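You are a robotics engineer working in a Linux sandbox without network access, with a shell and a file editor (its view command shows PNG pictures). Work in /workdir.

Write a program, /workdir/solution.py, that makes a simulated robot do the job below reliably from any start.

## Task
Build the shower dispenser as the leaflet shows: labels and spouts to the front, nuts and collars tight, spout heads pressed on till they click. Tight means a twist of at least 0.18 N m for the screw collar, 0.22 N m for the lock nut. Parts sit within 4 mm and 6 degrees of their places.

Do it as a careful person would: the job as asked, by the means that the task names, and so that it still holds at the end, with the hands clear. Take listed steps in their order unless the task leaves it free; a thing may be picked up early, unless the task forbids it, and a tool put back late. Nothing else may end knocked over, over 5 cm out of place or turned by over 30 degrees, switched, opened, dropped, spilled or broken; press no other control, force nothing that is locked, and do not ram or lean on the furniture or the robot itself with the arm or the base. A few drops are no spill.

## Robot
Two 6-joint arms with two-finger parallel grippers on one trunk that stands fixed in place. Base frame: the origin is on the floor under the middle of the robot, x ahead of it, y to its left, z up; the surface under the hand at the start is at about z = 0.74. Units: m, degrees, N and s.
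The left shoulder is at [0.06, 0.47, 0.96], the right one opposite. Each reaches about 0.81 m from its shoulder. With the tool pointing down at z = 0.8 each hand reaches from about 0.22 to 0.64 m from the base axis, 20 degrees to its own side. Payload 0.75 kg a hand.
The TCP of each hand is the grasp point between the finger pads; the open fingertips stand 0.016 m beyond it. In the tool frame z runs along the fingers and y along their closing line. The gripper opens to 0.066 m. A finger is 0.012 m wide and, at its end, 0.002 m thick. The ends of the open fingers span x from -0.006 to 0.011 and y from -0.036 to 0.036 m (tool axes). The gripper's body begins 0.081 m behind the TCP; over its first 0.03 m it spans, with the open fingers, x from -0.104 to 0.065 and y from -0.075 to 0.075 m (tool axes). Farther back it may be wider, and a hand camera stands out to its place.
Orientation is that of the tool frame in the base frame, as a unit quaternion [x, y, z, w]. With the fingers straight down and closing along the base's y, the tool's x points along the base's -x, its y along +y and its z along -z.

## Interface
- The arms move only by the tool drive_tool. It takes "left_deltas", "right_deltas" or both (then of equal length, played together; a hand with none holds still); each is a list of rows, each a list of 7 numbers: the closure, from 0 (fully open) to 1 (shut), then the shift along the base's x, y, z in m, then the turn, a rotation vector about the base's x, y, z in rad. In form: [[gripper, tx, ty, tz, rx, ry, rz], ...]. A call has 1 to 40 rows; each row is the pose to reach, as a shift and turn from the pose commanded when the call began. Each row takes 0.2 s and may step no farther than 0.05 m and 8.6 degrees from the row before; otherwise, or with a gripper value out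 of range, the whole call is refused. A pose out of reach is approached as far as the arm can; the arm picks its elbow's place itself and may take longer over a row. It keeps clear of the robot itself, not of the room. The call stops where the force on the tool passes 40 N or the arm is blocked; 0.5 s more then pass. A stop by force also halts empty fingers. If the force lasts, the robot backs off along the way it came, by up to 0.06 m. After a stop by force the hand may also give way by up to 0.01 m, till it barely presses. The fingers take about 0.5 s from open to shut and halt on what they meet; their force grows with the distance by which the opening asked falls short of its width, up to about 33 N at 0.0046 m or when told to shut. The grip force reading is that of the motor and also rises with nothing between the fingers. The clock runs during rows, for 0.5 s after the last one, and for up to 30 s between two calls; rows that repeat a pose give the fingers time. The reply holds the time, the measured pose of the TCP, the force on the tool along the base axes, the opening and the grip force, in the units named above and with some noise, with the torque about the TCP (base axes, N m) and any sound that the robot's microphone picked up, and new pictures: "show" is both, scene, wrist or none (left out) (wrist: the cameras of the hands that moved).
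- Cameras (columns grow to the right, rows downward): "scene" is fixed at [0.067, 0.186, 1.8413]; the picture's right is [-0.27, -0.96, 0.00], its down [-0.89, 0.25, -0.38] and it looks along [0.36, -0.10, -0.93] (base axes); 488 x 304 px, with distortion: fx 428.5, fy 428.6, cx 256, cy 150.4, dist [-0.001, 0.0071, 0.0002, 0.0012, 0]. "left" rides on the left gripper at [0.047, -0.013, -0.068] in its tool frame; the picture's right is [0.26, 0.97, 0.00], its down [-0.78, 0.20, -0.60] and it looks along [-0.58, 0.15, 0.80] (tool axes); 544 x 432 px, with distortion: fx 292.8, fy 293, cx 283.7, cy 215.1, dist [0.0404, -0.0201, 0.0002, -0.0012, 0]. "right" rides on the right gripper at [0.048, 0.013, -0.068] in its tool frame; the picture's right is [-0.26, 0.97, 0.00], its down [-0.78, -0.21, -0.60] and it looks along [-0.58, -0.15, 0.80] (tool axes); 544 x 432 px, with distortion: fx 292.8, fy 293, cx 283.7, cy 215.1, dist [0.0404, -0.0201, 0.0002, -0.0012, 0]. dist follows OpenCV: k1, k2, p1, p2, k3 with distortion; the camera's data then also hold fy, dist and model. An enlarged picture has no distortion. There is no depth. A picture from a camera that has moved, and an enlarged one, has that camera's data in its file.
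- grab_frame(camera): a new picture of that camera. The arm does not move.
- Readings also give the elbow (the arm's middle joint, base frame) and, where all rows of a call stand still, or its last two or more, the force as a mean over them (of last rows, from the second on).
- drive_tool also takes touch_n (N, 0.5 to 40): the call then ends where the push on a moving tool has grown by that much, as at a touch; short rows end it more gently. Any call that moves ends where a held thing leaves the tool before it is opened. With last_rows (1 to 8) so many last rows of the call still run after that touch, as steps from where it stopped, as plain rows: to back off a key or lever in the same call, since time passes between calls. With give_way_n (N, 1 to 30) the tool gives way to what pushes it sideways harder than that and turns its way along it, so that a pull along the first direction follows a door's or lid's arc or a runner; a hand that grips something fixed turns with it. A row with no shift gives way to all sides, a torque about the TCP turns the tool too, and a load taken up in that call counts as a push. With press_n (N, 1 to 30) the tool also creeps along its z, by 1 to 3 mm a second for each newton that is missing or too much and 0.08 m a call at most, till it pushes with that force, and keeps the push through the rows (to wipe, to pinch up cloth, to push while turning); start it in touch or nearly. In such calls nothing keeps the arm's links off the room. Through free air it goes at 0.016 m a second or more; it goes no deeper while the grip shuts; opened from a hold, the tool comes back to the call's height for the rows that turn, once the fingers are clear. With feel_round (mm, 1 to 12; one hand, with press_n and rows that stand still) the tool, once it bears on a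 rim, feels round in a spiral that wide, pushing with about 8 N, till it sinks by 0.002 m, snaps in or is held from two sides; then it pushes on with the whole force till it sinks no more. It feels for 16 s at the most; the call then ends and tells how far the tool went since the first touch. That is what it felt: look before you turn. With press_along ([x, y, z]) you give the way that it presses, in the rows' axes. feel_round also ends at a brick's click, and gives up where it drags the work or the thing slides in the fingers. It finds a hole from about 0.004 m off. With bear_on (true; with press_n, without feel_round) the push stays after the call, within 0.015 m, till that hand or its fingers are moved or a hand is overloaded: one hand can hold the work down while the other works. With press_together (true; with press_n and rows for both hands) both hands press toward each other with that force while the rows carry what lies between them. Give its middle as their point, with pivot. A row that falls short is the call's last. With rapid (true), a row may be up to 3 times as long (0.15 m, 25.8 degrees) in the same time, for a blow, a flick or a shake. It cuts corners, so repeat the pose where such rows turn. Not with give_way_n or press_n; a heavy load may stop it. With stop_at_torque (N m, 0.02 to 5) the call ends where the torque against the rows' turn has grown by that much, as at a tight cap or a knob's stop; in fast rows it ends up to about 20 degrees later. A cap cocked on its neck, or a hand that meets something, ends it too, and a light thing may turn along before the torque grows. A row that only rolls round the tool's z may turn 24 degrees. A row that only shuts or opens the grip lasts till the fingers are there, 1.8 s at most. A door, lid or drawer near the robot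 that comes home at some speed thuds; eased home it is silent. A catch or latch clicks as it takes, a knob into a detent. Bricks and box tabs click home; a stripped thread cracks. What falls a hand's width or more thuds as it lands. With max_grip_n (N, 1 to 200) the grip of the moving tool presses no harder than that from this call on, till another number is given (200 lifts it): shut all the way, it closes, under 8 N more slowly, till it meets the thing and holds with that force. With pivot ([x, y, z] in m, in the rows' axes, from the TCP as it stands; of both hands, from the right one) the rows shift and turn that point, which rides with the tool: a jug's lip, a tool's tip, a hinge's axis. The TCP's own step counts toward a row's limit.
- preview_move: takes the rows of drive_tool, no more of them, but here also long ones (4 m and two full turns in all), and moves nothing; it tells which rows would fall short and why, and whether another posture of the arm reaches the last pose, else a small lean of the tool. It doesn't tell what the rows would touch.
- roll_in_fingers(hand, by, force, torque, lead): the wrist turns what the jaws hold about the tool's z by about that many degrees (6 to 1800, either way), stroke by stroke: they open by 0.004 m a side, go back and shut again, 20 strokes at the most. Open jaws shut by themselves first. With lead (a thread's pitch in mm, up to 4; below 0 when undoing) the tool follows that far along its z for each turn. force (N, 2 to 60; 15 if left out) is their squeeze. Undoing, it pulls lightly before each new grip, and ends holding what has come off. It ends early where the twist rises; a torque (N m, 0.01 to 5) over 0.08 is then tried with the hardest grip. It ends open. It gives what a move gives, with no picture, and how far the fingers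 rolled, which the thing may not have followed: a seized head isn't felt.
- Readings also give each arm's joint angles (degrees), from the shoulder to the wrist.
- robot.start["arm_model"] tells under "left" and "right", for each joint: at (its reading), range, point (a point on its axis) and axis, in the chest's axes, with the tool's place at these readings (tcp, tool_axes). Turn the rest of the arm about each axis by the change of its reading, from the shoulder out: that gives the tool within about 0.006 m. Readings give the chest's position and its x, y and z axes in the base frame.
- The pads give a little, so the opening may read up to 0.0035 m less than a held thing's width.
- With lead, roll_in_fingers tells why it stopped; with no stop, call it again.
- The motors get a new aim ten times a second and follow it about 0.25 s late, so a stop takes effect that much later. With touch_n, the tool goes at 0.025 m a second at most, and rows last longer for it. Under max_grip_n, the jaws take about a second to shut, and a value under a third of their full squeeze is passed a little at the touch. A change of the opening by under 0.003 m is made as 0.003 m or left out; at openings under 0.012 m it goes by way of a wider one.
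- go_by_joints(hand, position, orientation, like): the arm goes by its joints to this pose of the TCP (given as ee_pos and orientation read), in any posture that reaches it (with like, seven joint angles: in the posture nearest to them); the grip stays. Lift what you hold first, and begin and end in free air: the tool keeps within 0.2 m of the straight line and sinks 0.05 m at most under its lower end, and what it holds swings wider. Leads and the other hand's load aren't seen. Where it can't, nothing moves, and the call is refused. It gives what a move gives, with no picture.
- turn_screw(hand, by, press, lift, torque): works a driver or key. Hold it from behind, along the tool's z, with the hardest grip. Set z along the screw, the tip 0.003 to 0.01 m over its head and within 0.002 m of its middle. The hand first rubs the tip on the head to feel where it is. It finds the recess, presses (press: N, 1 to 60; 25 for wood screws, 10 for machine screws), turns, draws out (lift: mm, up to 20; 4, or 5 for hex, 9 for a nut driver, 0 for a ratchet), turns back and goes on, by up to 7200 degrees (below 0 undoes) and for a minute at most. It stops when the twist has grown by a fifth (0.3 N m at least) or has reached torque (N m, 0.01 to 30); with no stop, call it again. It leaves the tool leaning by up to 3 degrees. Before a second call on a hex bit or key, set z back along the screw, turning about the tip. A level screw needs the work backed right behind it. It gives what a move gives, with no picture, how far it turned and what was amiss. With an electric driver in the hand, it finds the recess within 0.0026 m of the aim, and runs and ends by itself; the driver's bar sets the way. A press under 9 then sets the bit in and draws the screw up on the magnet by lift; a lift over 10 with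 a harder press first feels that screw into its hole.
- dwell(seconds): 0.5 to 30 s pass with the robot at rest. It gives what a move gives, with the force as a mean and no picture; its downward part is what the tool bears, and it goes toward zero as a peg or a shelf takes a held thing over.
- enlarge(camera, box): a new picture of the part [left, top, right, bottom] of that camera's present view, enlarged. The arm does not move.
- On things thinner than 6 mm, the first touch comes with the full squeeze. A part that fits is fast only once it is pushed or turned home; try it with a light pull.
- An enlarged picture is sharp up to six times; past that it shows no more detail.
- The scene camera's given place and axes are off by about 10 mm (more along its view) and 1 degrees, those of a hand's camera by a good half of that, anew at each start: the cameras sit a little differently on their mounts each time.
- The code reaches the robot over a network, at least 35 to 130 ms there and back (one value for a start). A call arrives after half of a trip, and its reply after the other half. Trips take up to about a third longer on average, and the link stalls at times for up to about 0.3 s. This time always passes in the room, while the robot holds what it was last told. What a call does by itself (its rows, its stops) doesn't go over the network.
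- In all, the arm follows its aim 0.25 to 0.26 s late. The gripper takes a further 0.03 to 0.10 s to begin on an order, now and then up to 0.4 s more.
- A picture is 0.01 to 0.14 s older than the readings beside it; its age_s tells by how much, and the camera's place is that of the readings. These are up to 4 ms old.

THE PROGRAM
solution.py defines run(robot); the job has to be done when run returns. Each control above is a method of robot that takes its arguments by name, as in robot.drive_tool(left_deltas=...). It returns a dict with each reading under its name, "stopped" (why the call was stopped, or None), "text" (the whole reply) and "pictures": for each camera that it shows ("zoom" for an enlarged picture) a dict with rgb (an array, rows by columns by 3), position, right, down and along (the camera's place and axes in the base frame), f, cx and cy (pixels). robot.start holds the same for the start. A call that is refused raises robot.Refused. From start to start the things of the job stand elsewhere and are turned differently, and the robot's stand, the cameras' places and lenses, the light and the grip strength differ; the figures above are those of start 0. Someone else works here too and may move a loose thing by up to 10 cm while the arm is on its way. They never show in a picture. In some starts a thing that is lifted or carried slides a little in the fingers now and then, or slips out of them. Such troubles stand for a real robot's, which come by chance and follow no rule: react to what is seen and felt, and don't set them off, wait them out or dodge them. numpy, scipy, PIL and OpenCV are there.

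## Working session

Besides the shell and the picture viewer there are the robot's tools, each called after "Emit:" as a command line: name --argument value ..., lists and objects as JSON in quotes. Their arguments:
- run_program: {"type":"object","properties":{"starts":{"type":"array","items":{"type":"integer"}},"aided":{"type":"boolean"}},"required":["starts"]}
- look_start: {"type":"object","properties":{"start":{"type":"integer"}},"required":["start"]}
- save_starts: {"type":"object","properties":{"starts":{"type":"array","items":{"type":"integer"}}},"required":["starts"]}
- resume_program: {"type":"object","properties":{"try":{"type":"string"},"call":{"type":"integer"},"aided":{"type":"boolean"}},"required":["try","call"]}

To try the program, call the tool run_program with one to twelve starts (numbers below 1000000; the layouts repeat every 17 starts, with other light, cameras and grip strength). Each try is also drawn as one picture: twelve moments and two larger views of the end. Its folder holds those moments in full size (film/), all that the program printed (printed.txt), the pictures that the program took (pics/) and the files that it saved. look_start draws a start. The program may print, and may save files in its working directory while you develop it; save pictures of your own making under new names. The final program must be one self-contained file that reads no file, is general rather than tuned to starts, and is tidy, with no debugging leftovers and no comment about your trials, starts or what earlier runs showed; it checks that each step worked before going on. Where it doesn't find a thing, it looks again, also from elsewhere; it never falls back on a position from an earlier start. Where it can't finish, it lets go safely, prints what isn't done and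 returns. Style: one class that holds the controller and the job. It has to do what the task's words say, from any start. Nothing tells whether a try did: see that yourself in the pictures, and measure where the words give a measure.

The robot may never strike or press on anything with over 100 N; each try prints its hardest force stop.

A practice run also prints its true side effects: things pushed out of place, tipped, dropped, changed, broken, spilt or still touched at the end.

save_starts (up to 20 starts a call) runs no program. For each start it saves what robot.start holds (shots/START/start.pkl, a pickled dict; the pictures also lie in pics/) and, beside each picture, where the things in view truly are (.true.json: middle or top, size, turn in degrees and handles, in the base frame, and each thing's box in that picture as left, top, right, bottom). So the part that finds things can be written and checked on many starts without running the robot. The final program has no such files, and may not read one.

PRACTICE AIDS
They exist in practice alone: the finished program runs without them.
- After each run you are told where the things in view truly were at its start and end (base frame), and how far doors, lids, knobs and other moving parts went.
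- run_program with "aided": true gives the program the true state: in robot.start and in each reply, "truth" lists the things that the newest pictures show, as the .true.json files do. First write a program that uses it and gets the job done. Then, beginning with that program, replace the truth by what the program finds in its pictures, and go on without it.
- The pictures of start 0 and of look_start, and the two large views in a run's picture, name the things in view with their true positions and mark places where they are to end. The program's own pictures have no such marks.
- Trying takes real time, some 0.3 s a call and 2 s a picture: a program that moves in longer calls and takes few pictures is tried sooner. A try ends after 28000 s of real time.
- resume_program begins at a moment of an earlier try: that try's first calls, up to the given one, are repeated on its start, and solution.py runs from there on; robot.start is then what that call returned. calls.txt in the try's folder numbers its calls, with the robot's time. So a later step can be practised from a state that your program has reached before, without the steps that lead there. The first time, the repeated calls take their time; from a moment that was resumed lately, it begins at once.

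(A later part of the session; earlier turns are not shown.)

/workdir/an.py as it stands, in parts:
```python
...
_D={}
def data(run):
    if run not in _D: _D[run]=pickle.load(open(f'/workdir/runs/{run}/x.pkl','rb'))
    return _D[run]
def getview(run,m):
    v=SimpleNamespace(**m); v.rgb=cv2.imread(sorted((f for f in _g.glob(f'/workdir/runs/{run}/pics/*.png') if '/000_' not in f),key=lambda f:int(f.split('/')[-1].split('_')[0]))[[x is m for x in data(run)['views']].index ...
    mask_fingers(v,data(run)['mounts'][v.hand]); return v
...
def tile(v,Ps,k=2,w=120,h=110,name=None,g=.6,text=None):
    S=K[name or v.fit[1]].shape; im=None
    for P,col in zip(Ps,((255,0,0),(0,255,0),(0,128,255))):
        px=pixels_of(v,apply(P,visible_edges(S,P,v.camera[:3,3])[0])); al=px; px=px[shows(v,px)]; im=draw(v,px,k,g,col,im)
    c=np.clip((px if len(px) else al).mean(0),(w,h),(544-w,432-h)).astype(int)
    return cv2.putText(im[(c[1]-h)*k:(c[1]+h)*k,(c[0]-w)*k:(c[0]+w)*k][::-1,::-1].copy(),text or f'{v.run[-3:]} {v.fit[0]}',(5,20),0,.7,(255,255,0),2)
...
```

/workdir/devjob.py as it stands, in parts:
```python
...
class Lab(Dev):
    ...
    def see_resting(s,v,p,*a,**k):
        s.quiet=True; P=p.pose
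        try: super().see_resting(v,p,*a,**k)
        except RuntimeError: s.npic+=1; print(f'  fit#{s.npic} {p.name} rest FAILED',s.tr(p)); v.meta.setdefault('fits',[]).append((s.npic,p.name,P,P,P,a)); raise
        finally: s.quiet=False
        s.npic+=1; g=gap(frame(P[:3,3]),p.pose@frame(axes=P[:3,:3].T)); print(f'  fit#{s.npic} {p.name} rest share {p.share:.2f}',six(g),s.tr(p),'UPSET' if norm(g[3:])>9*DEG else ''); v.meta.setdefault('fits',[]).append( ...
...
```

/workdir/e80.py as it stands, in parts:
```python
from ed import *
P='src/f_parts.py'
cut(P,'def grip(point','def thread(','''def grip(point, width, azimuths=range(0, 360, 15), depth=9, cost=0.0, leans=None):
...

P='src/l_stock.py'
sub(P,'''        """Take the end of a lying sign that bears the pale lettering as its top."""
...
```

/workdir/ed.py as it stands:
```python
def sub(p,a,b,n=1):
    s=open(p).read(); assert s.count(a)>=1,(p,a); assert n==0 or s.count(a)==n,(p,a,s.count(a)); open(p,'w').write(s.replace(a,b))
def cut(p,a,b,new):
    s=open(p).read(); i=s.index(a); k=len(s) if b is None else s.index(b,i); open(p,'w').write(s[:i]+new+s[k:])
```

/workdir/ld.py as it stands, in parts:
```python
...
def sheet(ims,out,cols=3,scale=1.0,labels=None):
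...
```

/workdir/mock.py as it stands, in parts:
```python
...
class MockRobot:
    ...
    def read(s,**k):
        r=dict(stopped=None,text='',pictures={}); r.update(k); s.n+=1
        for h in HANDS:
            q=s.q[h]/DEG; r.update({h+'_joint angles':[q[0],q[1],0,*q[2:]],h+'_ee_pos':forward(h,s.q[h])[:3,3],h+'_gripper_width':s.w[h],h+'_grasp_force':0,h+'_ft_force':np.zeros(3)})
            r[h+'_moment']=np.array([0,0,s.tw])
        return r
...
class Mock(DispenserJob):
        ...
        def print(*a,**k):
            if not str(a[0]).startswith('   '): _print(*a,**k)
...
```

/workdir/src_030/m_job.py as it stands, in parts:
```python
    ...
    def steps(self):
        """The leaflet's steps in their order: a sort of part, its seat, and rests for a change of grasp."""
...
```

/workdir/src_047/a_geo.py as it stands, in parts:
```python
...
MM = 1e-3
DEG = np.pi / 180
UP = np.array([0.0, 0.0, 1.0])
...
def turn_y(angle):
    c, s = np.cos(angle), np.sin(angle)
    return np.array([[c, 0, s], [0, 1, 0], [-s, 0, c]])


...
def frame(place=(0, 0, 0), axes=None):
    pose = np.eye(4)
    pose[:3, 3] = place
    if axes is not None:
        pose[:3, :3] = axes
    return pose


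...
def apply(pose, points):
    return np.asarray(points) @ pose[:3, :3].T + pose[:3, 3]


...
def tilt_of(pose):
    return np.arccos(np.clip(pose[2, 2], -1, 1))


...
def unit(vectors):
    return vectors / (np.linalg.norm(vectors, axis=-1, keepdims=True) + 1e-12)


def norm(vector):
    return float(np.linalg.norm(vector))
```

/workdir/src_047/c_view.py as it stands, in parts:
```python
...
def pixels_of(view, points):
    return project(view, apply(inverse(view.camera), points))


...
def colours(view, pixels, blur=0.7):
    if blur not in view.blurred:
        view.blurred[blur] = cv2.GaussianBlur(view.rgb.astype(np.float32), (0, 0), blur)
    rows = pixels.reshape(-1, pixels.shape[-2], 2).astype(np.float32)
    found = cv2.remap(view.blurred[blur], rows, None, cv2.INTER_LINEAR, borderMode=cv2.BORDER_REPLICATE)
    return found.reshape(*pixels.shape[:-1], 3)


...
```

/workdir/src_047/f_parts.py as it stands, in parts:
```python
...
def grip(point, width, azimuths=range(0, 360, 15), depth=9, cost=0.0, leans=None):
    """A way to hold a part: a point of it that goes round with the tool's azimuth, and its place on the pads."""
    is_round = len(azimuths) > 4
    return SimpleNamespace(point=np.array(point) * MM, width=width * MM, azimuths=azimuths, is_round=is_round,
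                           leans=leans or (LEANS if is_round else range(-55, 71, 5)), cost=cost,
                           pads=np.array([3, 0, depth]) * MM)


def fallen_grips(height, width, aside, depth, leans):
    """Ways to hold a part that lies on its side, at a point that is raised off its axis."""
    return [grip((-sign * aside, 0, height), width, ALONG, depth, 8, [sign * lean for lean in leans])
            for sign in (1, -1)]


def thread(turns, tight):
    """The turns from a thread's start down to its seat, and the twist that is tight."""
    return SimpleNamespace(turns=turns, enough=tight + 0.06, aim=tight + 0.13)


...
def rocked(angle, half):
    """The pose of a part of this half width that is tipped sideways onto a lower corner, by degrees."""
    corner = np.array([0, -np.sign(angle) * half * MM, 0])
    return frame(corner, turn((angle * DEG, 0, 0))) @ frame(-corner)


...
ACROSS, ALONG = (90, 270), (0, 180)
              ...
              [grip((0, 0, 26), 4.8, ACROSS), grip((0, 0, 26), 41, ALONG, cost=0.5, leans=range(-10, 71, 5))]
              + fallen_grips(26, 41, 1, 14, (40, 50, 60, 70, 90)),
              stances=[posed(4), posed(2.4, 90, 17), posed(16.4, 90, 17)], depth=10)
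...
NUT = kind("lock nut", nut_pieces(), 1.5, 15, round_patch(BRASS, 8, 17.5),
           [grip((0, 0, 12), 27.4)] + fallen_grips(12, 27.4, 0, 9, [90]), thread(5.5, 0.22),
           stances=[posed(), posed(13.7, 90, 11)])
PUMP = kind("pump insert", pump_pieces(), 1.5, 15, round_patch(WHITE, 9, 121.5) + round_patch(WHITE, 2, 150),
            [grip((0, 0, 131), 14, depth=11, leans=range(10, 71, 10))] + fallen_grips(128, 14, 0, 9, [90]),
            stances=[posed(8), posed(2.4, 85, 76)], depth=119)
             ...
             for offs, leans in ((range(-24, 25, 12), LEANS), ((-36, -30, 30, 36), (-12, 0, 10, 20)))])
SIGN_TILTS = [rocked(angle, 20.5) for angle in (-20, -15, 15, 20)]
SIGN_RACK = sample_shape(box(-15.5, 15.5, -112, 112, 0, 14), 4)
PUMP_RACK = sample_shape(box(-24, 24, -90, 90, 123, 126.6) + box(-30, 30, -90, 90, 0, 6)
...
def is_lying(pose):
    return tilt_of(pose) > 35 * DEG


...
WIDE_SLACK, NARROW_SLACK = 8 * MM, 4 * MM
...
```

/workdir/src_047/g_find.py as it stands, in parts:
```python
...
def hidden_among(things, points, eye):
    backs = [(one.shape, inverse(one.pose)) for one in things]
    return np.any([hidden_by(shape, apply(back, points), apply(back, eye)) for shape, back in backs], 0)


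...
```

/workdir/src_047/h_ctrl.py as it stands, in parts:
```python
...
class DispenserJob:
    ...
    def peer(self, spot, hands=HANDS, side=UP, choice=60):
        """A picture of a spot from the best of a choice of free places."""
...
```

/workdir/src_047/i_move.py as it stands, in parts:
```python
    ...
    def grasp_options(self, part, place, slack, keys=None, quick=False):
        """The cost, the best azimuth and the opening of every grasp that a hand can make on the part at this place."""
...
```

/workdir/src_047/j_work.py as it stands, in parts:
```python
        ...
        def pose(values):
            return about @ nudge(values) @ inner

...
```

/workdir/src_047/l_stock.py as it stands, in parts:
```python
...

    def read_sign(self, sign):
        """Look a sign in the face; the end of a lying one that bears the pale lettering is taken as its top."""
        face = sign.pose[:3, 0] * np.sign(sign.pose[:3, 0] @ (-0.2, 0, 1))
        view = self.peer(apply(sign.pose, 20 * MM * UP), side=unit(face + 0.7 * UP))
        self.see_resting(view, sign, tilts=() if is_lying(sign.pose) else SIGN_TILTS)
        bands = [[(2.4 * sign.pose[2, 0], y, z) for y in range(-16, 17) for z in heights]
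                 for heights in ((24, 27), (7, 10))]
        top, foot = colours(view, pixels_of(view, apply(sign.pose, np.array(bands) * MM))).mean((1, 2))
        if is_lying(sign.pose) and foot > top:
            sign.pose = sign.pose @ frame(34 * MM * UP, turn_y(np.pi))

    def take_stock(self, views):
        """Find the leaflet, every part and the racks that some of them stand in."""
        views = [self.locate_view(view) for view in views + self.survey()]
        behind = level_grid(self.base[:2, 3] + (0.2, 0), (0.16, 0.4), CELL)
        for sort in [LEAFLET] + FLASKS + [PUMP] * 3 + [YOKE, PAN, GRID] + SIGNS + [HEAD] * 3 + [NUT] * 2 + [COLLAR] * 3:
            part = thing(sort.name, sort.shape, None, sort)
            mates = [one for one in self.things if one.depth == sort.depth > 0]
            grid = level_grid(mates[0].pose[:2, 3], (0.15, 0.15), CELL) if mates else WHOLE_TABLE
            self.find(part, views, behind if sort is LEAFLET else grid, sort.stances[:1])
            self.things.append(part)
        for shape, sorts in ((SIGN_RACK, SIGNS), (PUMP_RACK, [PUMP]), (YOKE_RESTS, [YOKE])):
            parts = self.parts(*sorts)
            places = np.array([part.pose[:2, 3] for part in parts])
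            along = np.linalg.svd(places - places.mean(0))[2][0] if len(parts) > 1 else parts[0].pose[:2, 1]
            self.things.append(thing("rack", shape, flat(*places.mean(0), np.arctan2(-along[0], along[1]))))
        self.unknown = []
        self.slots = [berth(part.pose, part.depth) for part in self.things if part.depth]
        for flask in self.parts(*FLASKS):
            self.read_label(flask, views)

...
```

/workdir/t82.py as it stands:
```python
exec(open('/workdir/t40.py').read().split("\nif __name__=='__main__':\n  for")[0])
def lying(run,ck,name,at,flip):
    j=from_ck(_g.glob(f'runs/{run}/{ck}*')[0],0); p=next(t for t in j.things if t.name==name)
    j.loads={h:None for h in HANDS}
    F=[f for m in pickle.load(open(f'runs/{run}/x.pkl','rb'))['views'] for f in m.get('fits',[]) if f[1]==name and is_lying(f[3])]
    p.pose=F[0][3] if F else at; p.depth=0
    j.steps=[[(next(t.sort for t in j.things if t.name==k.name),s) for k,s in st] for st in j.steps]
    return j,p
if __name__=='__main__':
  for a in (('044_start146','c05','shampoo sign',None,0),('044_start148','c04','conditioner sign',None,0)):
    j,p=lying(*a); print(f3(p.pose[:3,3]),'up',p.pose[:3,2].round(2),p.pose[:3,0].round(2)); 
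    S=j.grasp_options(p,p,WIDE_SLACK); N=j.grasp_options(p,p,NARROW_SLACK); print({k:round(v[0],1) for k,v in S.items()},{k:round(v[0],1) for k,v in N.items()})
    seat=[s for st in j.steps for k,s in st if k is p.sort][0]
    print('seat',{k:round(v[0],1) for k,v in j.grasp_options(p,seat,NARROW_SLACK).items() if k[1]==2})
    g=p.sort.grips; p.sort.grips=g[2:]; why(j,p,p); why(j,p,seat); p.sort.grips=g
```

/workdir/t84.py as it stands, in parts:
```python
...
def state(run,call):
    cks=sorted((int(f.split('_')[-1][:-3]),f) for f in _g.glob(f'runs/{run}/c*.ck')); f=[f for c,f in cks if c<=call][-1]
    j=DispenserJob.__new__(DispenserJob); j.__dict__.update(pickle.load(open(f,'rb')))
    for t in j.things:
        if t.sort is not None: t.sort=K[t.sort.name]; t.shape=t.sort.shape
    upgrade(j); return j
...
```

```bash
cd /workdir; cat t86.py; sed -n 1,25p t84.py | cut -c1-260; ls runs/047_start144/*.ck runs/047_start210/*.ck runs/047_start150/*.ck | tr '\n' ' '
```

```text
exec(open('/workdir/t82.py').read().split("\nif __name__=='__main__':\n  for a")[0])
import traceback
cases={'146':('044_start146','c05','shampoo sign',None,0),'148':('044_start148','c04','conditioner sign',None,0),'149':('044_start149','c08','conditioner flask',frame((.288,.451,.764),turn_z(139*DEG)@turn_y(90*DEG)),0)}
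for c in sys.argv[1:]:
    j,p=lying(*cases[c]); t0=time.time(); print(c)
    if c=='149': p.pose=p.pose@frame(axes=turn_z(np.pi/2))
    try: j.do_step(next(st for st in j.steps if any(k is p.sort for k,_ in st)))
    except Exception: print(traceback.format_exc()[-700:])
    print('cpu',round(time.time()-t0))
exec(open('/workdir/an.py').read().split("\nif __name__")[0])
import re
def state(run,call):
    cks=sorted((int(f.split('_')[-1][:-3]),f) for f in _g.glob(f'runs/{run}/c*.ck')); f=[f for c,f in cks if c<=call][-1]
    j=DispenserJob.__new__(DispenserJob); j.__dict__.update(pickle.load(open(f,'rb')))
    for t in j.things:
        if t.sort is not None: t.sort=K[t.sort.name]; t.shape=t.sort.shape
    upgrade(j); return j
if __name__=='__main__':
  n=0; t0=time.time()
  for d in sorted(_g.glob('runs/'+sys.argv[1])):
    run=d.split('/')[-1]; log={int(m[1]):(float(m[2]),m[3]) for m in re.finditer(r'fit#(\d+) [a-z ]+ rest share ([\d.]+).*?(true-est.*)?\n',open(d+'/log.txt').read())}
    for m in data(run)['views']:
        for f in m.get('fits',[]):
            if sys.argv[2] in f[1] and f[0] in log and 1:
                j=state(run,m['call']); v=getview(run,m)
                c=[t for t in j.things if t.name==f[1] and not t.home] or [t for t in j.things if t.name==f[1]]; p=c[0] if 'sign' in f[1] else min(c,key=lambda t:norm((t.pose-f[2])[:3,3])); j.things=[t for t in j.things if t is p or t.name!=f[1] or norm((t.pos
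                def g(*a): r=ff(*a); S.append(r.count*(r.share-.35)); N.append(r.count); return r
                j.fit_thing=g; n+=1
                try: j.see_resting(v,p,f[5][0],f[5][2])
                except RuntimeError: continue
                a=norm(gap(f[2],p.pose)[3:])/DEG
                if len(S)>1 and (a>9 or max(S[1:])>S[0]+.03*N[0]): print(run[-3:],f[0],'gain %.2f n %d turned %.0f'%((max(S[1:])-S[0])/max(N[0],1),N[0],a),log[f[0]][1])
    _D.clear()
  print(n,'fits',round(time.time()-t0),'s')
runs/047_start144/c00_112.ck runs/047_start144/c01_134.ck runs/047_start144/c02_155.ck runs/047_start144/c03_174.ck runs/047_start144/c04_194.ck runs/047_start144/c05_217.ck runs/047_start144/c06_238.ck runs/047_start144/c07_264.ck runs/047_start144/c08_289.ck runs/047_start144/c09_307.ck runs/047_start144/c10_327.ck runs/047_start144/c11_347.ck runs/047_start144/c12_364.ck runs/047_start144/c13_383.ck runs/047_start144/c14_400.ck runs/047_start144/c15_420.ck runs/047_start144/c16_438.ck runs/047_start144/c17_458.ck runs/047_start144/c18_475.ck runs/047_start144/c19_494.ck runs/047_start144/c20_511.ck runs/047_start144/c21_536.ck runs/047_start144/c22_556.ck runs/047_start144/c23_575.ck runs/047_start144/c24_601.ck runs/047_start144/c25_619.ck runs/047_start144/c26_646.ck runs/047_start144/c27_670.ck runs/047_start144/c28_698.ck runs/047_start144/c29_719.ck runs/047_start144/c30_747.ck runs/047_start144/c31_773.ck runs/047_start144/c32_794.ck runs/047_start144/c33_814.ck runs/047_start144/c34_832.ck runs/047_start144/c35_847.ck runs/047_start150/c00_128.ck runs/047_start150/c01_147.ck runs/047_start150/c02_168.ck runs/047_start150/c03_218.ck runs/047_start150/c04_241.ck runs/047_start150/c05_262.ck runs/047_start150/c06_289.ck runs/047_start150/c07_311.ck runs/047_start150/c08_343.ck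 runs/047_start150/c09_368.ck runs/047_start150/c10_393.ck runs/047_start150/c11_416.ck runs/047_start150/c12_454.ck runs/047_start150/c13_478.ck runs/047_start150/c14_504.ck runs/047_start150/c15_528.ck runs/047_start150/c16_554.ck runs/047_start150/c17_581.ck runs/047_start150/c18_602.ck runs/047_start150/c19_630.ck runs/047_start150/c20_656.ck runs/047_start150/c21_675.ck runs/047_start150/c22_699.ck runs/047_start150/c23_720.ck runs/047_start150/c24_745.ck runs/047_start150/c25_773.ck runs/047_start150/c26_793.ck runs/047_start150/c27_813.ck runs/047_start150/c28_834.ck runs/047_start210/c00_122.ck runs/047_start210/c01_144.ck runs/047_start210/c02_164.ck runs/047_start210/c03_184.ck runs/047_start210/c04_204.ck runs/047_start210/c05_237.ck runs/047_start210/c06_270.ck runs/047_start210/c07_312.ck runs/047_start210/c08_344.ck runs/047_start210/c09_373.ck runs/047_start210/c10_415.ck runs/047_start210/c11_459.ck runs/047_start210/c12_504.ck runs/047_start210/c13_850.ck runs/047_start210/c14_870.ck runs/047_start210/c15_894.ck runs/047_start210/c16_913.ck runs/047_start210/c17_938.ck runs/047_start210/c18_963.ck runs/047_start210/c19_992.ck runs/047_start210/c20_1016.ck runs/047_start210/c21_1039.ck runs/047_start210/c22_1063.ck runs/047_start210/c23_1084.ck runs/047_start210/c24_1102.ck runs/047_start210/c25_1121.ck 
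```

```bash
cd /workdir; cat t82.py | cut -c1-240; cat > t89.py <<'E'
exec(open('/workdir/t84.py').read().split("\nif __name__=='__main__':\n  n=0")[0])
for run,c,name in (('047_start144',289,'shampoo sign'),('047_start210',312,'conditioner sign'),('047_start150',343,'shampoo sign')):
    j=state(run,c); p=[t for t in j.things if t.name==name][0]; j.unknown=[]
    seat=[s for k,s in j.steps[0] if k.name==name][0]
    print(run,'ends',{k:round(v[0],1) for k,v in j.grasp_options(p,seat,NARROW_SLACK).items() if k[1]>1})
    print(' starts',{k:round(v[0],1) for k,v in j.grasp_options(p,p,WIDE_SLACK).items()})
    for s in j.slots:
        if s.depth==p.sort.depth: print(' slot',{k:round(v[0],1) for k,v in j.grasp_options(p,s,WIDE_SLACK).items() if k[1]>1})
E
python t89.py
```

```text
exec(open('/workdir/t40.py').read().split("\nif __name__=='__main__':\n  for")[0])
def lying(run,ck,name,at,flip):
    j=from_ck(_g.glob(f'runs/{run}/{ck}*')[0],0); p=next(t for t in j.things if t.name==name)
    j.loads={h:None for h in HANDS}
    F=[f for m in pickle.load(open(f'runs/{run}/x.pkl','rb'))['views'] for f in m.get('fits',[]) if f[1]==name and is_lying(f[3])]
    p.pose=F[0][3] if F else at; p.depth=0
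    j.steps=[[(next(t.sort for t in j.things if t.name==k.name),s) for k,s in st] for st in j.steps]
    return j,p
if __name__=='__main__':
  for a in (('044_start146','c05','shampoo sign',None,0),('044_start148','c04','conditioner sign',None,0)):
    j,p=lying(*a); print(f3(p.pose[:3,3]),'up',p.pose[:3,2].round(2),p.pose[:3,0].round(2)); 
    S=j.grasp_options(p,p,WIDE_SLACK); N=j.grasp_options(p,p,NARROW_SLACK); print({k:round(v[0],1) for k,v in S.items()},{k:round(v[0],1) for k,v in N.items()})
    seat=[s for st in j.steps for k,s in st if k is p.sort][0]
    print('seat',{k:round(v[0],1) for k,v in j.grasp_options(p,seat,NARROW_SLACK).items() if k[1]==2})
    g=p.sort.grips; p.sort.grips=g[2:]; why(j,p,p); why(j,p,seat); p.sort.grips=g
047_start144 ends {('left', 2, 40, 0): np.float64(9.3), ('left', 2, 50, 0): np.float64(9.7), ('left', 2, 60, 0): np.float64(10.3), ('left', 3, -40, 0): np.float64(9.4), ('right', 2, 40, 0): np.float64(9.3), ('right', 2, 50, 0): np.float64(9.7), ('right', 2, 60, 0): np.float64(10.3), ('right', 3, -40, 0): np.float64(9.4)}
 starts {('left', 2, 70, 0): np.float64(8.6), ('left', 2, 90, 0): np.float64(8.4), ('left', 3, -90, 0): np.float64(8.4)}
 slot {('left', 2, 40, 0): np.float64(8.9), ('left', 2, 50, 0): np.float64(9.3), ('left', 2, 60, 0): np.float64(10.6), ('left', 3, -40, 0): np.float64(8.9), ('left', 3, -50, 0): np.float64(9.5)}
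 slot {('left', 2, 40, 0): np.float64(9.1), ('left', 2, 50, 0): np.float64(10.4), ('left', 3, -40, 0): np.float64(9.1)}
 slot {('left', 2, 40, 0): np.float64(9.0), ('left', 2, 50, 0): np.float64(9.3), ('left', 2, 60, 0): np.float64(11.3), ('left', 3, -40, 0): np.float64(9.0), ('left', 3, -50, 0): np.float64(10.2)}
047_start210 ends {('left', 2, 40, 0): np.float64(9.3), ('left', 2, 50, 0): np.float64(9.7), ('left', 2, 60, 0): np.float64(10.2), ('left', 3, -40, 0): np.float64(9.4)}
 starts {('left', 2, 90, 0): np.float64(8.5), ('left', 3, -90, 0): np.float64(8.5)}
 slot {('left', 2, 40, 0): np.float64(9.0), ('left', 2, 50, 0): np.float64(9.7), ('left', 3, -40, 0): np.float64(8.9), ('left', 3, -50, 0): np.float64(10.4)}
 slot {}
 slot {('left', 2, 40, 0): np.float64(9.4), ('left', 3, -40, 0): np.float64(9.4)}
047_start150 ends {('left', 2, 40, 0): np.float64(9.3), ('left', 2, 50, 0): np.float64(9.7), ('left', 2, 60, 0): np.float64(10.3), ('left', 3, -40, 0): np.float64(9.4), ('right', 2, 40, 0): np.float64(9.3), ('right', 2, 50, 0): np.float64(9.7), ('right', 2, 60, 0): np.float64(10.3), ('right', 3, -40, 0): np.float64(9.4)}
 starts {('left', 2, 70, 0): np.float64(10.1), ('left', 2, 90, 0): np.float64(8.5), ('left', 3, -90, 0): np.float64(8.6)}
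 slot {('left', 2, 40, 0): np.float64(9.8), ('left', 2, 50, 0): np.float64(9.4), ('left', 2, 60, 0): np.float64(12.2), ('left', 3, -40, 0): np.float64(9.8), ('left', 3, -50, 0): np.float64(9.5)}
 slot {('left', 3, -50, 0): np.float64(9.7)}
 slot {('left', 2, 40, 0): np.float64(10.7), ('left', 2, 50, 0): np.float64(10.3), ('left', 3, -40, 0): np.float64(10.6), ('left', 3, -50, 0): np.float64(9.5)}
```

```bash
cd /workdir; python - <<'E'
from ed import *
P='src/f_parts.py'
cut(P,'def fallen_grips(','def thread(','''def fallen_grips(height, width, depth, leans, asides=(0, 0)):
    """Ways to hold a part that lies on its side, with the camera below or above, at points raised off its axis."""
    return [grip((-sign * aside, 0, height), width, ALONG, depth, 8, [sign * lean for lean in leans])
            for sign, aside in zip((1, -1), asides)]


''')
sub(P,'fallen_grips(26, 41, 1, 14, (40, 50, 60, 70, 90))','fallen_grips(26, 41, 14, (40, 50, 60, 70, 90), (3, 1.6))')
sub(P,'fallen_grips(12, 27.4, 0, 9, [90])','fallen_grips(12, 27.4, 9, [90])')
sub(P,'fallen_grips(128, 14, 0, 9, [90])','fallen_grips(128, 14, 9, [90])')
sub(P,'''SIGN_TILTS = [rocked(angle, 20.5) for angle in (-20, -15, 15, 20)]
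''','''SIGN_TILTS = [rocked(angle, 20.5) for angle in (-20, -15, 15, 20)] + [frame((0, 37.5 * MM, 0)) @ rocked(90, 20.5)]
''')
cut('src/l_stock.py','    def read_sign(','    def take_stock(','''    def read_sign(self, sign):
        """Look a sign in the face; where both of its ends show, the one with the pale lettering is taken as its top."""
        side = np.sign(sign.pose[:3, 0] @ (-0.2, 0, 1))
        view = self.peer(apply(sign.pose, 20 * MM * UP), side=unit(side * sign.pose[:3, 0] + 0.7 * UP))
        self.see_resting(view, sign, tilts=() if is_lying(sign.pose) else SIGN_TILTS)
        top, foot = (apply(sign.pose, np.array([(2.5 * side, y, z) for y in range(-16, 17) for z in heights]) * MM)
                     for heights in ((24, 27), (7, 10)))
        clear = ~np.any([hidden_among(self.things, band, view.camera[:3, 3]) for band in (top, foot)], 0)
        paler = (colours(view, pixels_of(view, foot)) - colours(view, pixels_of(view, top))).mean(1)
        if clear.mean() > 0.4 and paler[clear].mean() > 0:
            sign.pose = sign.pose @ frame(34 * MM * UP, turn_y(np.pi))

''')
E
python - <<'E'
exec(open('/workdir/lib.py').read())
T=SIGN_TILTS[-1]; print(apply(T,np.array([(0,-20.5,0),(0,20.5,0),(0,20.5,34),(0,-20.5,34)])*MM)*1e3)
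E
python t89.py | grep -v slot | sed 's/np.float64//g'; grep -n "read_sign" devjob.py
```

```text
[[  0.  17.   0.]
 [  0.  17.  41.]
 [  0. -17.  41.]
 [  0. -17.   0.]]
047_start144 ends {('left', 2, 40, 0): (9.2), ('left', 2, 50, 0): (9.6), ('left', 2, 60, 0): (10.2), ('left', 3, -40, 0): (9.3), ('right', 2, 40, 0): (9.2), ('right', 2, 50, 0): (9.6), ('right', 2, 60, 0): (10.2), ('right', 3, -40, 0): (9.3)}
 starts {('left', 2, 60, 0): (8.7), ('left', 2, 70, 0): (8.4), ('left', 2, 90, 0): (8.2), ('left', 3, -90, 0): (8.3)}
047_start210 ends {('left', 2, 40, 0): (9.2), ('left', 2, 50, 0): (9.6), ('left', 2, 60, 0): (10.1), ('left', 3, -40, 0): (9.3)}
 starts {('left', 2, 50, 0): (9.2), ('left', 2, 60, 0): (8.8), ('left', 2, 70, 0): (8.5), ('left', 2, 90, 0): (8.3), ('left', 3, -90, 0): (8.4)}
047_start150 ends {('left', 2, 40, 0): (9.2), ('left', 2, 50, 0): (9.6), ('left', 2, 60, 0): (10.1), ('left', 3, -40, 0): (9.3), ('right', 2, 40, 0): (9.2), ('right', 2, 50, 0): (9.6), ('right', 2, 60, 0): (10.2), ('right', 3, -40, 0): (9.3)}
 starts {('left', 2, 70, 0): (9.7), ('left', 2, 90, 0): (8.3), ('left', 3, -70, 0): (10.1), ('left', 3, -90, 0): (8.5)}
```

```bash
cd /workdir; cat > t90.py <<'E'
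exec(open('/workdir/t84.py').read().split("\nif __name__=='__main__':\n  n=0")[0])
L=[]
for d in sorted(_g.glob('runs/04[67]_*')):
    run=d.split('/')[-1]; log={int(m[1]):(float(m[2]),m[3]) for m in re.finditer(r'fit#(\d+) [a-z ]+ rest share ([\d.]+).*?(tilt \d+)? (UPSET)?\n',open(d+'/log.txt').read())}; seen=[]
    for m in data(run)['views']:
        for f in m.get('fits',[]):
            if 'sign' in f[1] and f[0] in log and f[5]==() and sum(norm(f[2][:3,3]-s)<.005 for s in seen)<(1 if is_lying(f[2]) else 4):
                seen.append(f[2][:3,3]); j=state(run,m['call']); v=getview(run,m); p=[t for t in j.things if t.name==f[1]][0]; p.pose=f[2]; j.peer=lambda *a,**k:v
                sr=j.see_resting; R=[]
                def g(*a,**k): sr(*a,**k); R.append(p.pose)
                j.see_resting=g
                try: j.read_sign(p)
                except RuntimeError: print('fail'); continue
                print(run[-3:],f[0],'was %.0f now %.0f share %.2f'%(tilt_of(f[2])/DEG,tilt_of(p.pose)/DEG,p.share),'FLIP' if R[0] is not p.pose else '',log[f[0]])
                t=tile(v,[p.pose],4,34,30,f[1],text='%s %d'%(run[-3:],f[0])); L.append(t)
    _D.clear()
sheet(L,'v/a.png',8,.62)
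E
python t90.py
```

```text
144 9 was 0 now 15 share 0.68  (0.68, 'tilt 15')
144 18 was 0 now 15 share 0.69  (0.69, 'tilt 20')
144 27 was 90 now 90 share 0.68  (0.68, 'tilt 90')
144 33 was 90 now 90 share 0.86  (0.86, 'tilt 90')
144 39 was 90 now 90 share 0.71 FLIP (0.71, 'tilt 90')
146 4 was 90 now 90 share 0.60 FLIP (0.6, 'tilt 90')
146 13 was 0 now 0 share 0.85  (0.85, 'tilt 0')
146 22 was 90 now 90 share 0.78  (0.78, 'tilt 90')
146 29 was 90 now 90 share 0.51 FLIP (0.51, 'tilt 90')
146 35 was 90 now 90 share 0.55 FLIP (0.55, 'tilt 90')
146 41 was 90 now 90 share 0.60 FLIP (0.6, 'tilt 90')
146 53 was 90 now 90 share 0.63 FLIP (0.63, 'tilt 90')
146 59 was 0 now 0 share 0.76  (0.76, 'tilt 0')
148 4 was 90 now 90 share 0.72 FLIP (0.72, 'tilt 114')
148 8 was 90 now 90 share 0.50 FLIP (0.5, 'tilt 90')
148 18 was 0 now 0 share 0.55  (0.55, 'tilt 0')
148 25 was 90 now 90 share 0.84  (0.84, 'tilt 90')
148 31 was 90 now 90 share 0.66 FLIP (0.66, 'tilt 90')
148 37 was 90 now 90 share 0.92  (0.92, 'tilt 90')
148 42 was 90 now 90 share 0.64  (0.64, 'tilt 90')
148 43 was 0 now 0 share 0.35  (0.35, 'tilt 90')
149 4 was 0 now 15 share 0.77  (0.77, 'tilt 15')
149 14 was 0 now 0 share 0.84  (0.84, 'tilt 0')
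149 26 was 0 now 0 share 0.58  (0.58, 'tilt 138')
149 32 was 0 now 0 share 0.59  (0.59, 'tilt 90')
149 38 was 0 now 0 share 0.73  (0.73, 'tilt 90')
149 39 was 0 now 0 share 0.55  (0.55, 'tilt 90')
149 57 was 90 now 90 share 0.89  (0.89, 'tilt 90')
150 9 was 0 now 15 share 0.69  (0.69, 'tilt 14')
150 29 was 0 now 0 share 0.64  (0.64, 'tilt 0')
150 39 was 90 now 90 share 0.66  (0.66, 'tilt 115')
150 45 was 90 now 90 share 0.66 FLIP (0.66, 'tilt 115')
150 51 was 90 now 90 share 0.72 FLIP (0.72, 'tilt 90')
150 57 was 90 now 90 share 0.71  (0.71, 'tilt 90')
150 63 was 90 now 90 share 0.72 FLIP (0.72, 'tilt 90')
150 69 was 90 now 90 share 0.72 FLIP (0.72, 'tilt 90')
150 70 was 90 now 90 share 0.72  (0.72, 'tilt 90')
150 77 was 90 now 90 share 0.76  (0.76, 'tilt 90')
150 83 was 90 now 90 share 0.70 FLIP (0.7, 'tilt 90')
150 95 was 90 now 90 share 0.77  (0.77, 'tilt 90')
206 4 was 0 now 180 share 0.72 FLIP (0.72, 'tilt 0')
206 13 was 0 now 15 share 0.75  (0.75, 'tilt 17')
206 21 was 0 now 0 share 0.74  (0.74, 'tilt 0')
206 25 was 90 now 90 share 0.79 FLIP (0.79, 'tilt 90')
206 28 was 90 now 90 share 0.80 FLIP (0.8, 'tilt 90')
206 29 was 90 now 90 share 0.77  (0.77, 'tilt 90')
207 4 was 0 now 0 share 0.58  (0.58, 'tilt 9')
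207 12 was 0 now 0 share 0.72  (0.72, 'tilt 0')
207 27 was 0 now 90 share 0.75  (0.52, 'tilt 90')
207 30 was 0 now 90 share 0.66  (0.57, 'tilt 90')
207 33 was 0 now 0 share 0.62  (0.62, 'tilt 90')
207 36 was 0 now 90 share 0.72  (0.66, 'tilt 90')
207 48 was 0 now 90 share 0.82  (0.6, 'tilt 90')
207 57 was 0 now 0 share 0.73  (0.73, 'tilt 0')
208 4 was 0 now 0 share 0.82  (0.82, 'tilt 0')
208 18 was 90 now 90 share 0.77  (0.77, 'tilt 90')
208 22 was 0 now 0 share 0.73  (0.73, 'tilt 0')
208 30 was 90 now 90 share 0.64 FLIP (0.64, 'tilt 90')
209 4 was 0 now 0 share 0.78  (0.78, 'tilt 0')
209 14 was 90 now 90 share 0.62  (0.62, 'tilt 90')
209 23 was 0 now 15 share 0.63  (0.63, 'tilt 16')
210 4 was 0 now 0 share 0.80  (0.8, 'tilt 180')
210 13 was 90 now 90 share 0.59  (0.59, 'tilt 90')
210 22 was 90 now 90 share 0.72 FLIP (0.72, 'tilt 90')
210 23 was 90 now 90 share 0.59 FLIP (0.59, 'tilt 90')
210 24 was 90 now 90 share 0.78  (0.78, 'tilt 90')
210 30 was 90 now 90 share 0.61  (0.61, 'tilt 90')
210 37 was 90 now 90 share 0.64  (0.64, 'tilt 90')
210 46 was 90 now 90 share 0.56  (0.56, 'tilt 90')
210 53 was 90 now 90 share 0.60  (0.6, 'tilt 90')
210 60 was 90 now 90 share 0.69  (0.69, 'tilt 90')
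210 62 was 90 now 90 share 0.61 FLIP (0.61, 'tilt 90')
210 69 was 90 now 90 share 0.57  (0.57, 'tilt 90')
210 78 was 90 now 90 share 0.52  (0.52, 'tilt 90')
210 87 was 90 now 90 share 0.62 FLIP (0.62, 'tilt 90')
210 89 was 90 now 90 share 0.59  (0.59, 'tilt 90')
```

View /workdir/v/a.png

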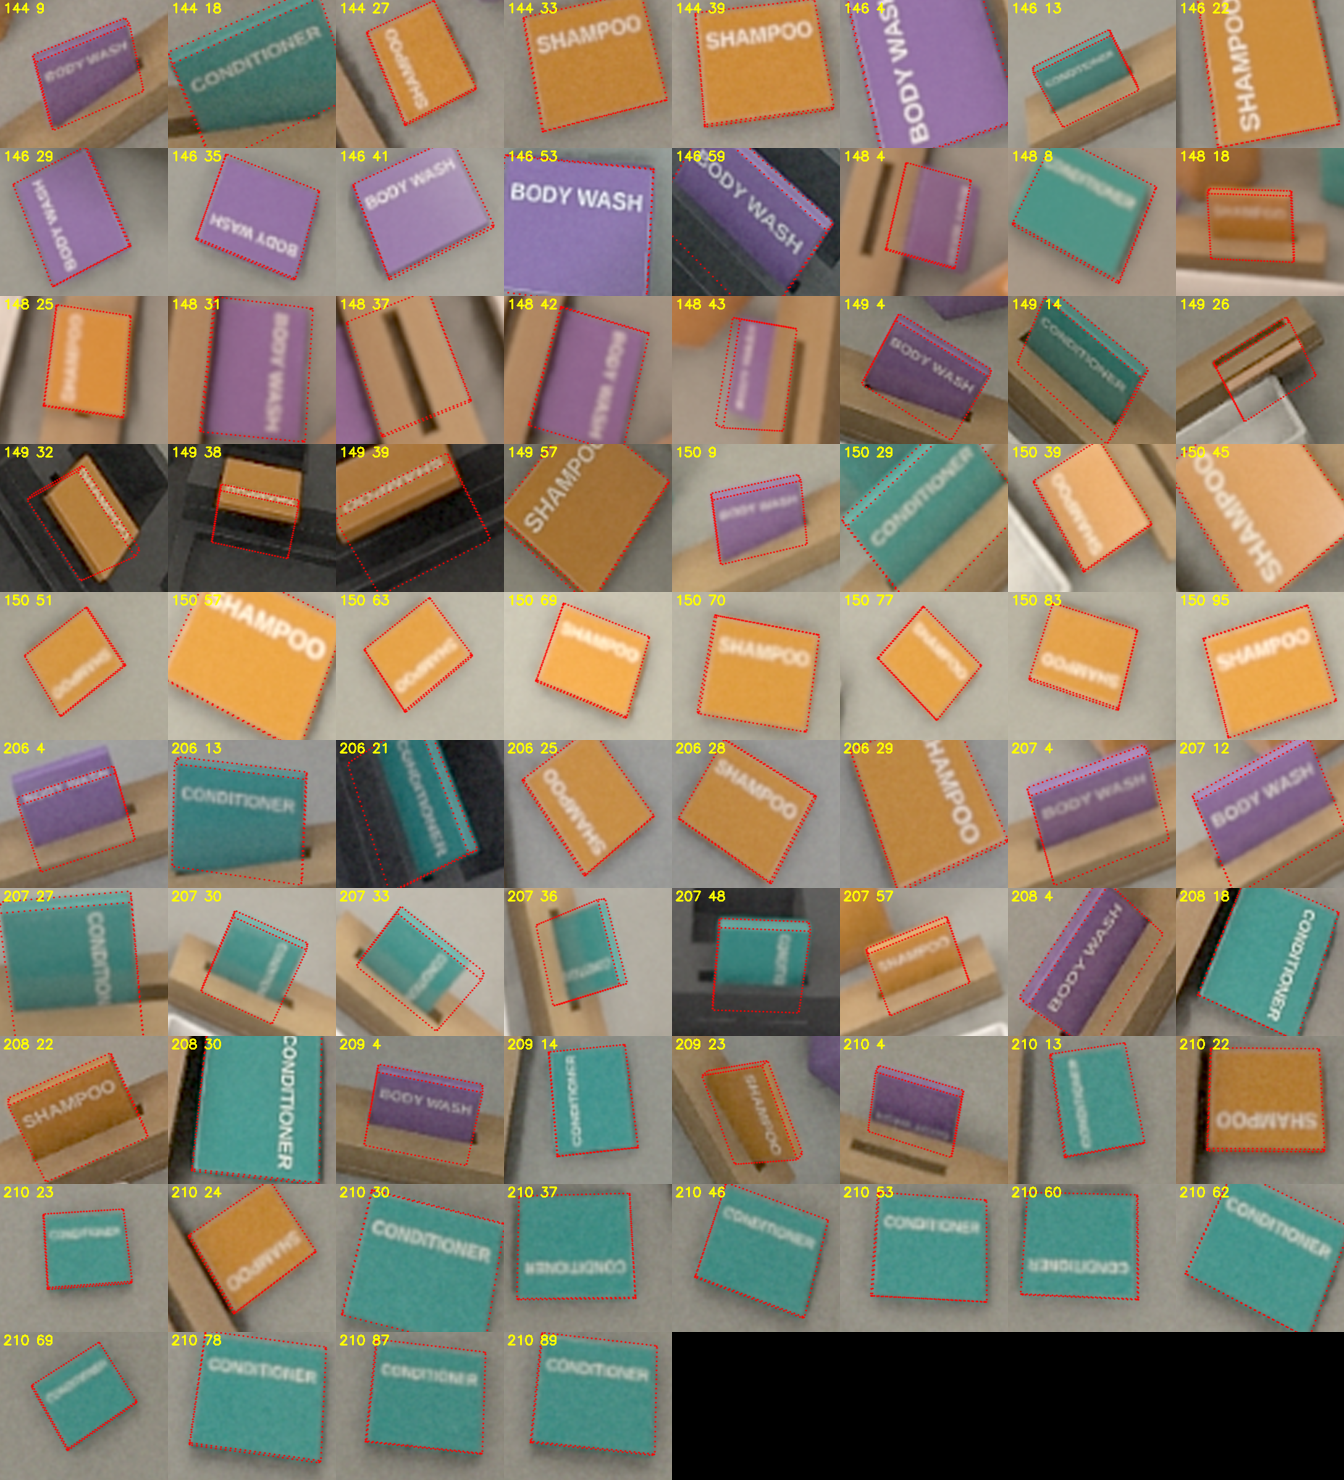

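```bash
cd /workdir; python - <<'E'
from ed import *
P='src/l_stock.py'
sub(P,'''        if clear.mean() > 0.4 and paler[clear].mean() > 0:
''','''        if is_lying(sign.pose) and paler[clear].sum() > 0:
''')
sub(P,'''"""Look a sign in the face; where both of its ends show, the one with the pale lettering is taken as its top."""''','''"""Look a sign in the face; the end of a fallen one that bears the pale lettering is taken as its top."""''')
E
for s in 146 206 207; do echo "=== $s"; grep -E "Starting over: [^d]|STOPPED|Error|Looking|Planning|DONE|taps ([5-9]|[1-9][0-9])|FOUND.*tilt [1-9][0-9]|LOST|SKIPPED|CARRY" runs/047_start$s/log.txt | cut -c1-130 | uniq -c | head -34; done;  grep -hE "Starting over: [^d]|STOPPED|Error|Planning|FOUND (lock|.*flask).*tilt [1-9][0-9]|LOST|SKIPPED" runs/047_*/log.txt | grep -v sign | cut -c1-150
```

```text
=== 146
      1 CARRY body wash sign l g5 lean45 az270>270 c4.7 span  to [-42. -72.  22.]
      1 FOUND body wash sign [372.19 238.72 741.86] tilt 90 true-est [-0.2  0.2  0.1] yaw 31 tilt 90
      1 CARRY body wash sign l g41 lean90 az180>180 c42.3 span  to [-213.63  192.31    2.4 ]
      1 CARRY conditioner sign l g5 lean-20 az270>90 c2.2 span  to [-42.  -0.  22.]
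      1 CARRY conditioner sign l g5 lean25 az90>270 c3.2 span  to [-42.  -0.  22.]
      1 CARRY shampoo sign l g5 lean-5 az90>90 c1.3 span  to [-42.  72.  22.]
      1 FOUND shampoo sign [459.02 175.84 742.15] tilt 90 true-est [-0.1  1.1 -0.2] yaw 30 tilt 90
      1 CARRY shampoo sign l g41 lean60 az0>0 c19.9 span  to [-42.  72.  22.]
      1 Looking again: no grasp is found.
      1 FOUND body wash sign [224.23 121.53 741.77] tilt 90 true-est [0.3 0.  0.2] yaw 35 tilt 90
      1 CARRY body wash sign l g41 lean90 az180>180 c77.7 span  to [ 69.97 202.76   2.4 ]
      1 Looking again: no grasp is found.
      1 FOUND body wash sign [506.56 133.56 742.16] tilt 90 true-est [ 0.9  0.7 -0.2] yaw -24 tilt 90
      1 CARRY body wash sign l g41 lean90 az180>180 c76.6 span  to [-167.46  169.42    2.4 ]
      1 Looking again: no grasp is found.
      1 FOUND body wash sign [270.3  100.79 742.73] tilt 90 true-est [ 0.8 -1.6 -0.7] yaw -21 tilt 90
      1 CARRY body wash sign l g41 lean90 az180>180 c76.0 span  to [-187.52  167.28    2.4 ]
      1 Looking again: no grasp is found.
      1 FOUND body wash sign [251.07  98.95 742.26] tilt 90 true-est [-0.5 -1.7 -0.3] yaw 45 tilt 90
      1 CARRY body wash sign l g41 lean90 az0>0 c42.4 span  to [-211.93  185.55    2.4 ]
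      1 Looking again: no grasp is found.
      1 FOUND body wash sign [226.86 116.9  742.41] tilt 90 true-est [ 0.6 -1.4 -0.4] yaw 57 tilt 90
      1 CARRY body wash sign r g41 lean60 az180>0 c20.4 span  to [-42. -72.  22.]
      1 CARRY body wash flask l g48 lean55 az270>270 c6.2 span  to [  0. -72.   6.]
      1 CARRY body wash flask l g48 lean55 az270>270 c9.2 span  to [  0. -72.   6.]
      1 CARRY conditioner flask l g48 lean-45 az180>180 c5.2 span  to [0. 0. 6.]
      1 CARRY conditioner flask l g48 lean-45 az180>180 c5.9 span  to [0. 0. 6.]
      1 CARRY shampoo flask r g48 lean25 az180>180 c8.3 span  to [-192.42  177.04    0.  ]
      1 CARRY shampoo flask r g26 lean30 az105>105 c8.4 span  to [ 0. 72.  6.]
      1 CARRY locking yoke r g44 lean0 az180>0 c6.7 span  to [  0. -36. 137.]
      1 CARRY locking yoke r g48 lean0 az90>270 c0.8 span  to [  0.    0.  112.3]
      1 CARRY lock nut r g27 lean-12 az45>210 c9.2 span 0.0434 to [-178.23  120.58    0.  ]
      1 CARRY lock nut r g27 lean10 az150>300 c11.6 span 0.0434 to [-159.02  134.79    0.  ]
      1 CARRY lock nut l g27 lean0 az300>105.0 c4.6 span 150.0 to [  0.  132.  116.3]
=== 206
      1 CARRY body wash sign l g5 lean-15 az270>90 c1.6 span  to [-42. -72.  22.]
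      1 CARRY body wash sign l g5 lean15 az90>270 c2.7 span  to [-42. -72.  22.]
      1 CARRY conditioner sign l g5 lean-5 az270>90 c1.2 span  to [-42.  -0.  22.]
      1 FOUND conditioner sign [352.15 406.64 748.74] tilt 15 true-est [ 7.6 -4.2  0.8] yaw 0 tilt 17
      1 CARRY conditioner sign l g41 lean0 az0>180 c2.3 span  to [-42.  -0.  22.]
      1 CARRY shampoo sign l g5 lean0 az270>270 c1.2 span  to [-42.  72.  22.]
      1 FOUND shampoo sign [428.02 284.11 741.58] tilt 90 true-est [ 6.4 -6.1  0.4] yaw 72 tilt 90
      1 CARRY shampoo sign l g41 lean90 az180>180 c41.6 span  to [  5.2  288.39   2.4 ]
      1 Starting over: the shampoo sign is not where it was.
      1 FOUND shampoo sign [471.4  321.13 742.15] tilt 90 true-est [ 6.1 -7.2 -0.2] yaw 25 tilt 90
      1 Looking again: no grasp is found.
      1 FOUND shampoo sign [471.   320.65 741.94] tilt 90 true-est [ 6.5 -6.8  0.1] yaw -59 tilt 90
      1 Looking again: no grasp is found.
      1 FOUND shampoo sign [470.58 320.52 741.49] tilt 90 true-est [ 6.9 -6.6  0.5] yaw -74 tilt 90
      1 Looking again: no grasp is found.
      1 FOUND shampoo sign [470.46 320.36 741.66] tilt 90 true-est [ 7.  -6.5  0.3] yaw -87 tilt 90
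      1 Looking again: no grasp is found.
      1 FOUND shampoo sign [470.35 320.23 741.96] tilt 90 true-est [ 7.2 -6.4  0. ] yaw 62 tilt 90
      1 Looking again: no grasp is found.
      1 FOUND shampoo sign [470.22 320.53 741.63] tilt 90 true-est [ 7.3 -6.7  0.4] yaw 8 tilt 90
      1 Looking again: no grasp is found.
      1 FOUND shampoo sign [470.86 320.34 741.6 ] tilt 90 true-est [ 6.6 -6.5  0.4] yaw -5 tilt 90
      1 Looking again: no grasp is found.
      1 FOUND shampoo sign [470.67 320.5  741.68] tilt 90 true-est [ 6.8 -6.6  0.3] yaw 1 tilt 90
      1 Looking again: no grasp is found.
      1 FOUND shampoo sign [470.3  320.4  741.65] tilt 90 true-est [ 7.2 -6.6  0.4] yaw 34 tilt 90
      1 Looking again: no grasp is found.
      1 FOUND shampoo sign [470.59 320.48 741.92] tilt 90 true-est [ 6.9 -6.6  0.1] yaw -39 tilt 90
      1 Looking again: no grasp is found.
      1 FOUND shampoo sign [470.58 321.26 742.19] tilt 90 true-est [ 7.  -7.4 -0.2] yaw 76 tilt 90
      1 CARRY shampoo sign l g41 lean60 az180>0 c20.2 span  to [-42.  72.  22.]
      1 CARRY body wash flask l g48 lean-20 az90>90 c2.2 span  to [  0. -72.   6.]
      1 CARRY body wash flask l g48 lean25 az270>270 c3.3 span  to [  0. -72.   6.]
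      1 CARRY conditioner flask l g48 lean-5 az90>90 c1.5 span  to [0. 0. 6.]
=== 207
      1 CARRY body wash sign l g5 lean-20 az90>90 c12.1 span  to [-42.  72.  22.]
      1 CARRY body wash sign l g41 lean25 az0>0 c12.5 span  to [-42.  72.  22.]
      1 Starting over: no clear way for the left arm.
      1 CARRY body wash sign l g5 lean25 az270>270 c14.2 span  to [-42.  72.  22.]
      1 CARRY body wash sign r g41 lean35 az0>0 c5.0 span  to [-42. -72.  22.]
      1 CARRY conditioner sign l g5 lean-20 az270>90 c11.0 span  to [-42.  72.  22.]
      1 FOUND conditioner sign [474.08 325.08 745.52] tilt 0 true-est [-4.1 -1.1  1.5] yaw 5 tilt 90
      1 CARRY conditioner sign l g41 lean30 az180>0 c13.0 span  to [-42.  72.  22.]
      1 Starting over: the fingers missed the conditioner sign.
      1 FOUND conditioner sign [472.65 320.04 746.92] tilt 0 true-est [-2.6  1.   0.1] yaw 79 tilt 90
      1 CARRY conditioner sign l g5 lean25 az90>270 c13.1 span  to [-42.  72.  22.]
      1 Starting over: the conditioner sign is not where it was.
      1 FOUND conditioner sign [470.93 319.87 748.11] tilt 0 true-est [-0.9  1.1 -1.1] yaw 79 tilt 90
      1 CARRY conditioner sign l g41 lean45 az0>0 c15.1 span  to [-42.  72.  22.]
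      1 Starting over: the fingers missed the conditioner sign.
      1 FOUND conditioner sign [469.78 325.98 749.34] tilt 0 true-est [ 1.2 -7.  -2.3] yaw 89 tilt 90
      1 CARRY conditioner sign l g5 lean-20 az90>90 c17.0 span  to [-42.  72.  22.]
      1 CARRY conditioner sign r g5 lean30 az90>90 c4.8 span  to [-42.   0.  22.]
      1 CARRY conditioner sign r g5 lean-15 az270>270 c3.8 span  to [-42.   0.  22.]
      1 CARRY shampoo sign l g41 lean30 az0>0 c3.6 span  to [-42.  72.  22.]
      1 CARRY shampoo sign l g5 lean-20 az270>90 c4.0 span  to [-42.  72.  22.]
      1 CARRY body wash flask l g26 lean-40 az60>60 c16.3 span  to [-161.57  161.64    0.  ]
      1 FOUND body wash flask [622.81 106.09 764.09] tilt 90 true-est [ 1.  -3.9 -0.1] yaw 94 tilt 90
      1 CARRY body wash flask l g26 lean60 az345>345 c18.3 span  to [-172.28  167.04    0.  ]
      1 CARRY body wash flask r g48 lean-35 az270>270 c3.7 span  to [  0. -72.   6.]
      1 CARRY conditioner flask r g48 lean35 az0>0 c6.3 span  to [0. 0. 6.]
      1 CARRY conditioner flask r g26 lean40 az15>15 c9.0 span  to [0. 0. 6.]
      1 CARRY shampoo flask l g48 lean-40 az180>180 c3.9 span  to [ 0. 72.  6.]
      1 CARRY shampoo flask l g48 lean40 az0>0 c5.1 span  to [ 0. 72.  6.]
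      1 CARRY locking yoke r g48 lean-25 az90>270 c1.8 span  to [  0.    0.  112.3]
      1 CARRY lock nut r g27 lean0 az45>45 c10.9 span 0.0434 to [-156.38    3.61    0.  ]
      1 CARRY lock nut r g27 lean20 az270>90 c13.2 span 0.0434 to [-211.64  125.68    0.  ]
      1 CARRY lock nut l g27 lean30 az90>22.5 c6.3 span 120.0 to [  0.  132.  116.3]
      1 CARRY lock nut r g27 lean0 az30>105.0 c3.7 span 150.0 to [   0.  -132.   116.3]
Starting over: the fingers do not get round the lock nut.
Starting over: the lock nut is not where it was.
FOUND body wash flask [681.96 469.2  763.18] tilt 90 true-est [ 2.7 -8.3  0.8] yaw 89 tilt 90
   STOPPED stopped in row 4 (left hand): the held thing left the tool; the commanded pose is now the measured one
Starting over: the left arm was stopped on its way.
   STOPPED stopped in row 6 (left hand): the held thing left the tool; the commanded pose is now the measured one
Starting over: the left arm was stopped on its way.
Starting over: the body wash flask is not where it was.
FOUND body wash flask [465.17 320.85 764.14] tilt 90 true-est [ 4.5 -0.9 -0.1] yaw 178 tilt 90
FOUND body wash flask [461.59 322.58 764.15] tilt 90 true-est [ 3.9 -1.5 -0.2] yaw 179 tilt 90
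Starting over: the lock nut is not where it was.
FOUND body wash flask [523.04  33.91 763.38] tilt 90 true-est [ 4.  -2.6  0.6] yaw -3 tilt 90
FOUND lock nut [ 159.33 -245.    753.6 ] tilt 90 true-est [11.3 -3.6 -1.6] yaw 1 tilt 90
LOST lock nut [([0.179, -0.251, 0.752], 90)]
SKIPPED lock nut there is no place to look from
Starting over: no clear way for the left arm.
FOUND body wash flask [622.81 106.09 764.09] tilt 90 true-est [ 1.  -3.9 -0.1] yaw 94 tilt 90
FOUND body wash flask [545.36 200.03 764.35] tilt 90 true-est [-0.3 -1.1 -0.4] yaw 5 tilt 90
```

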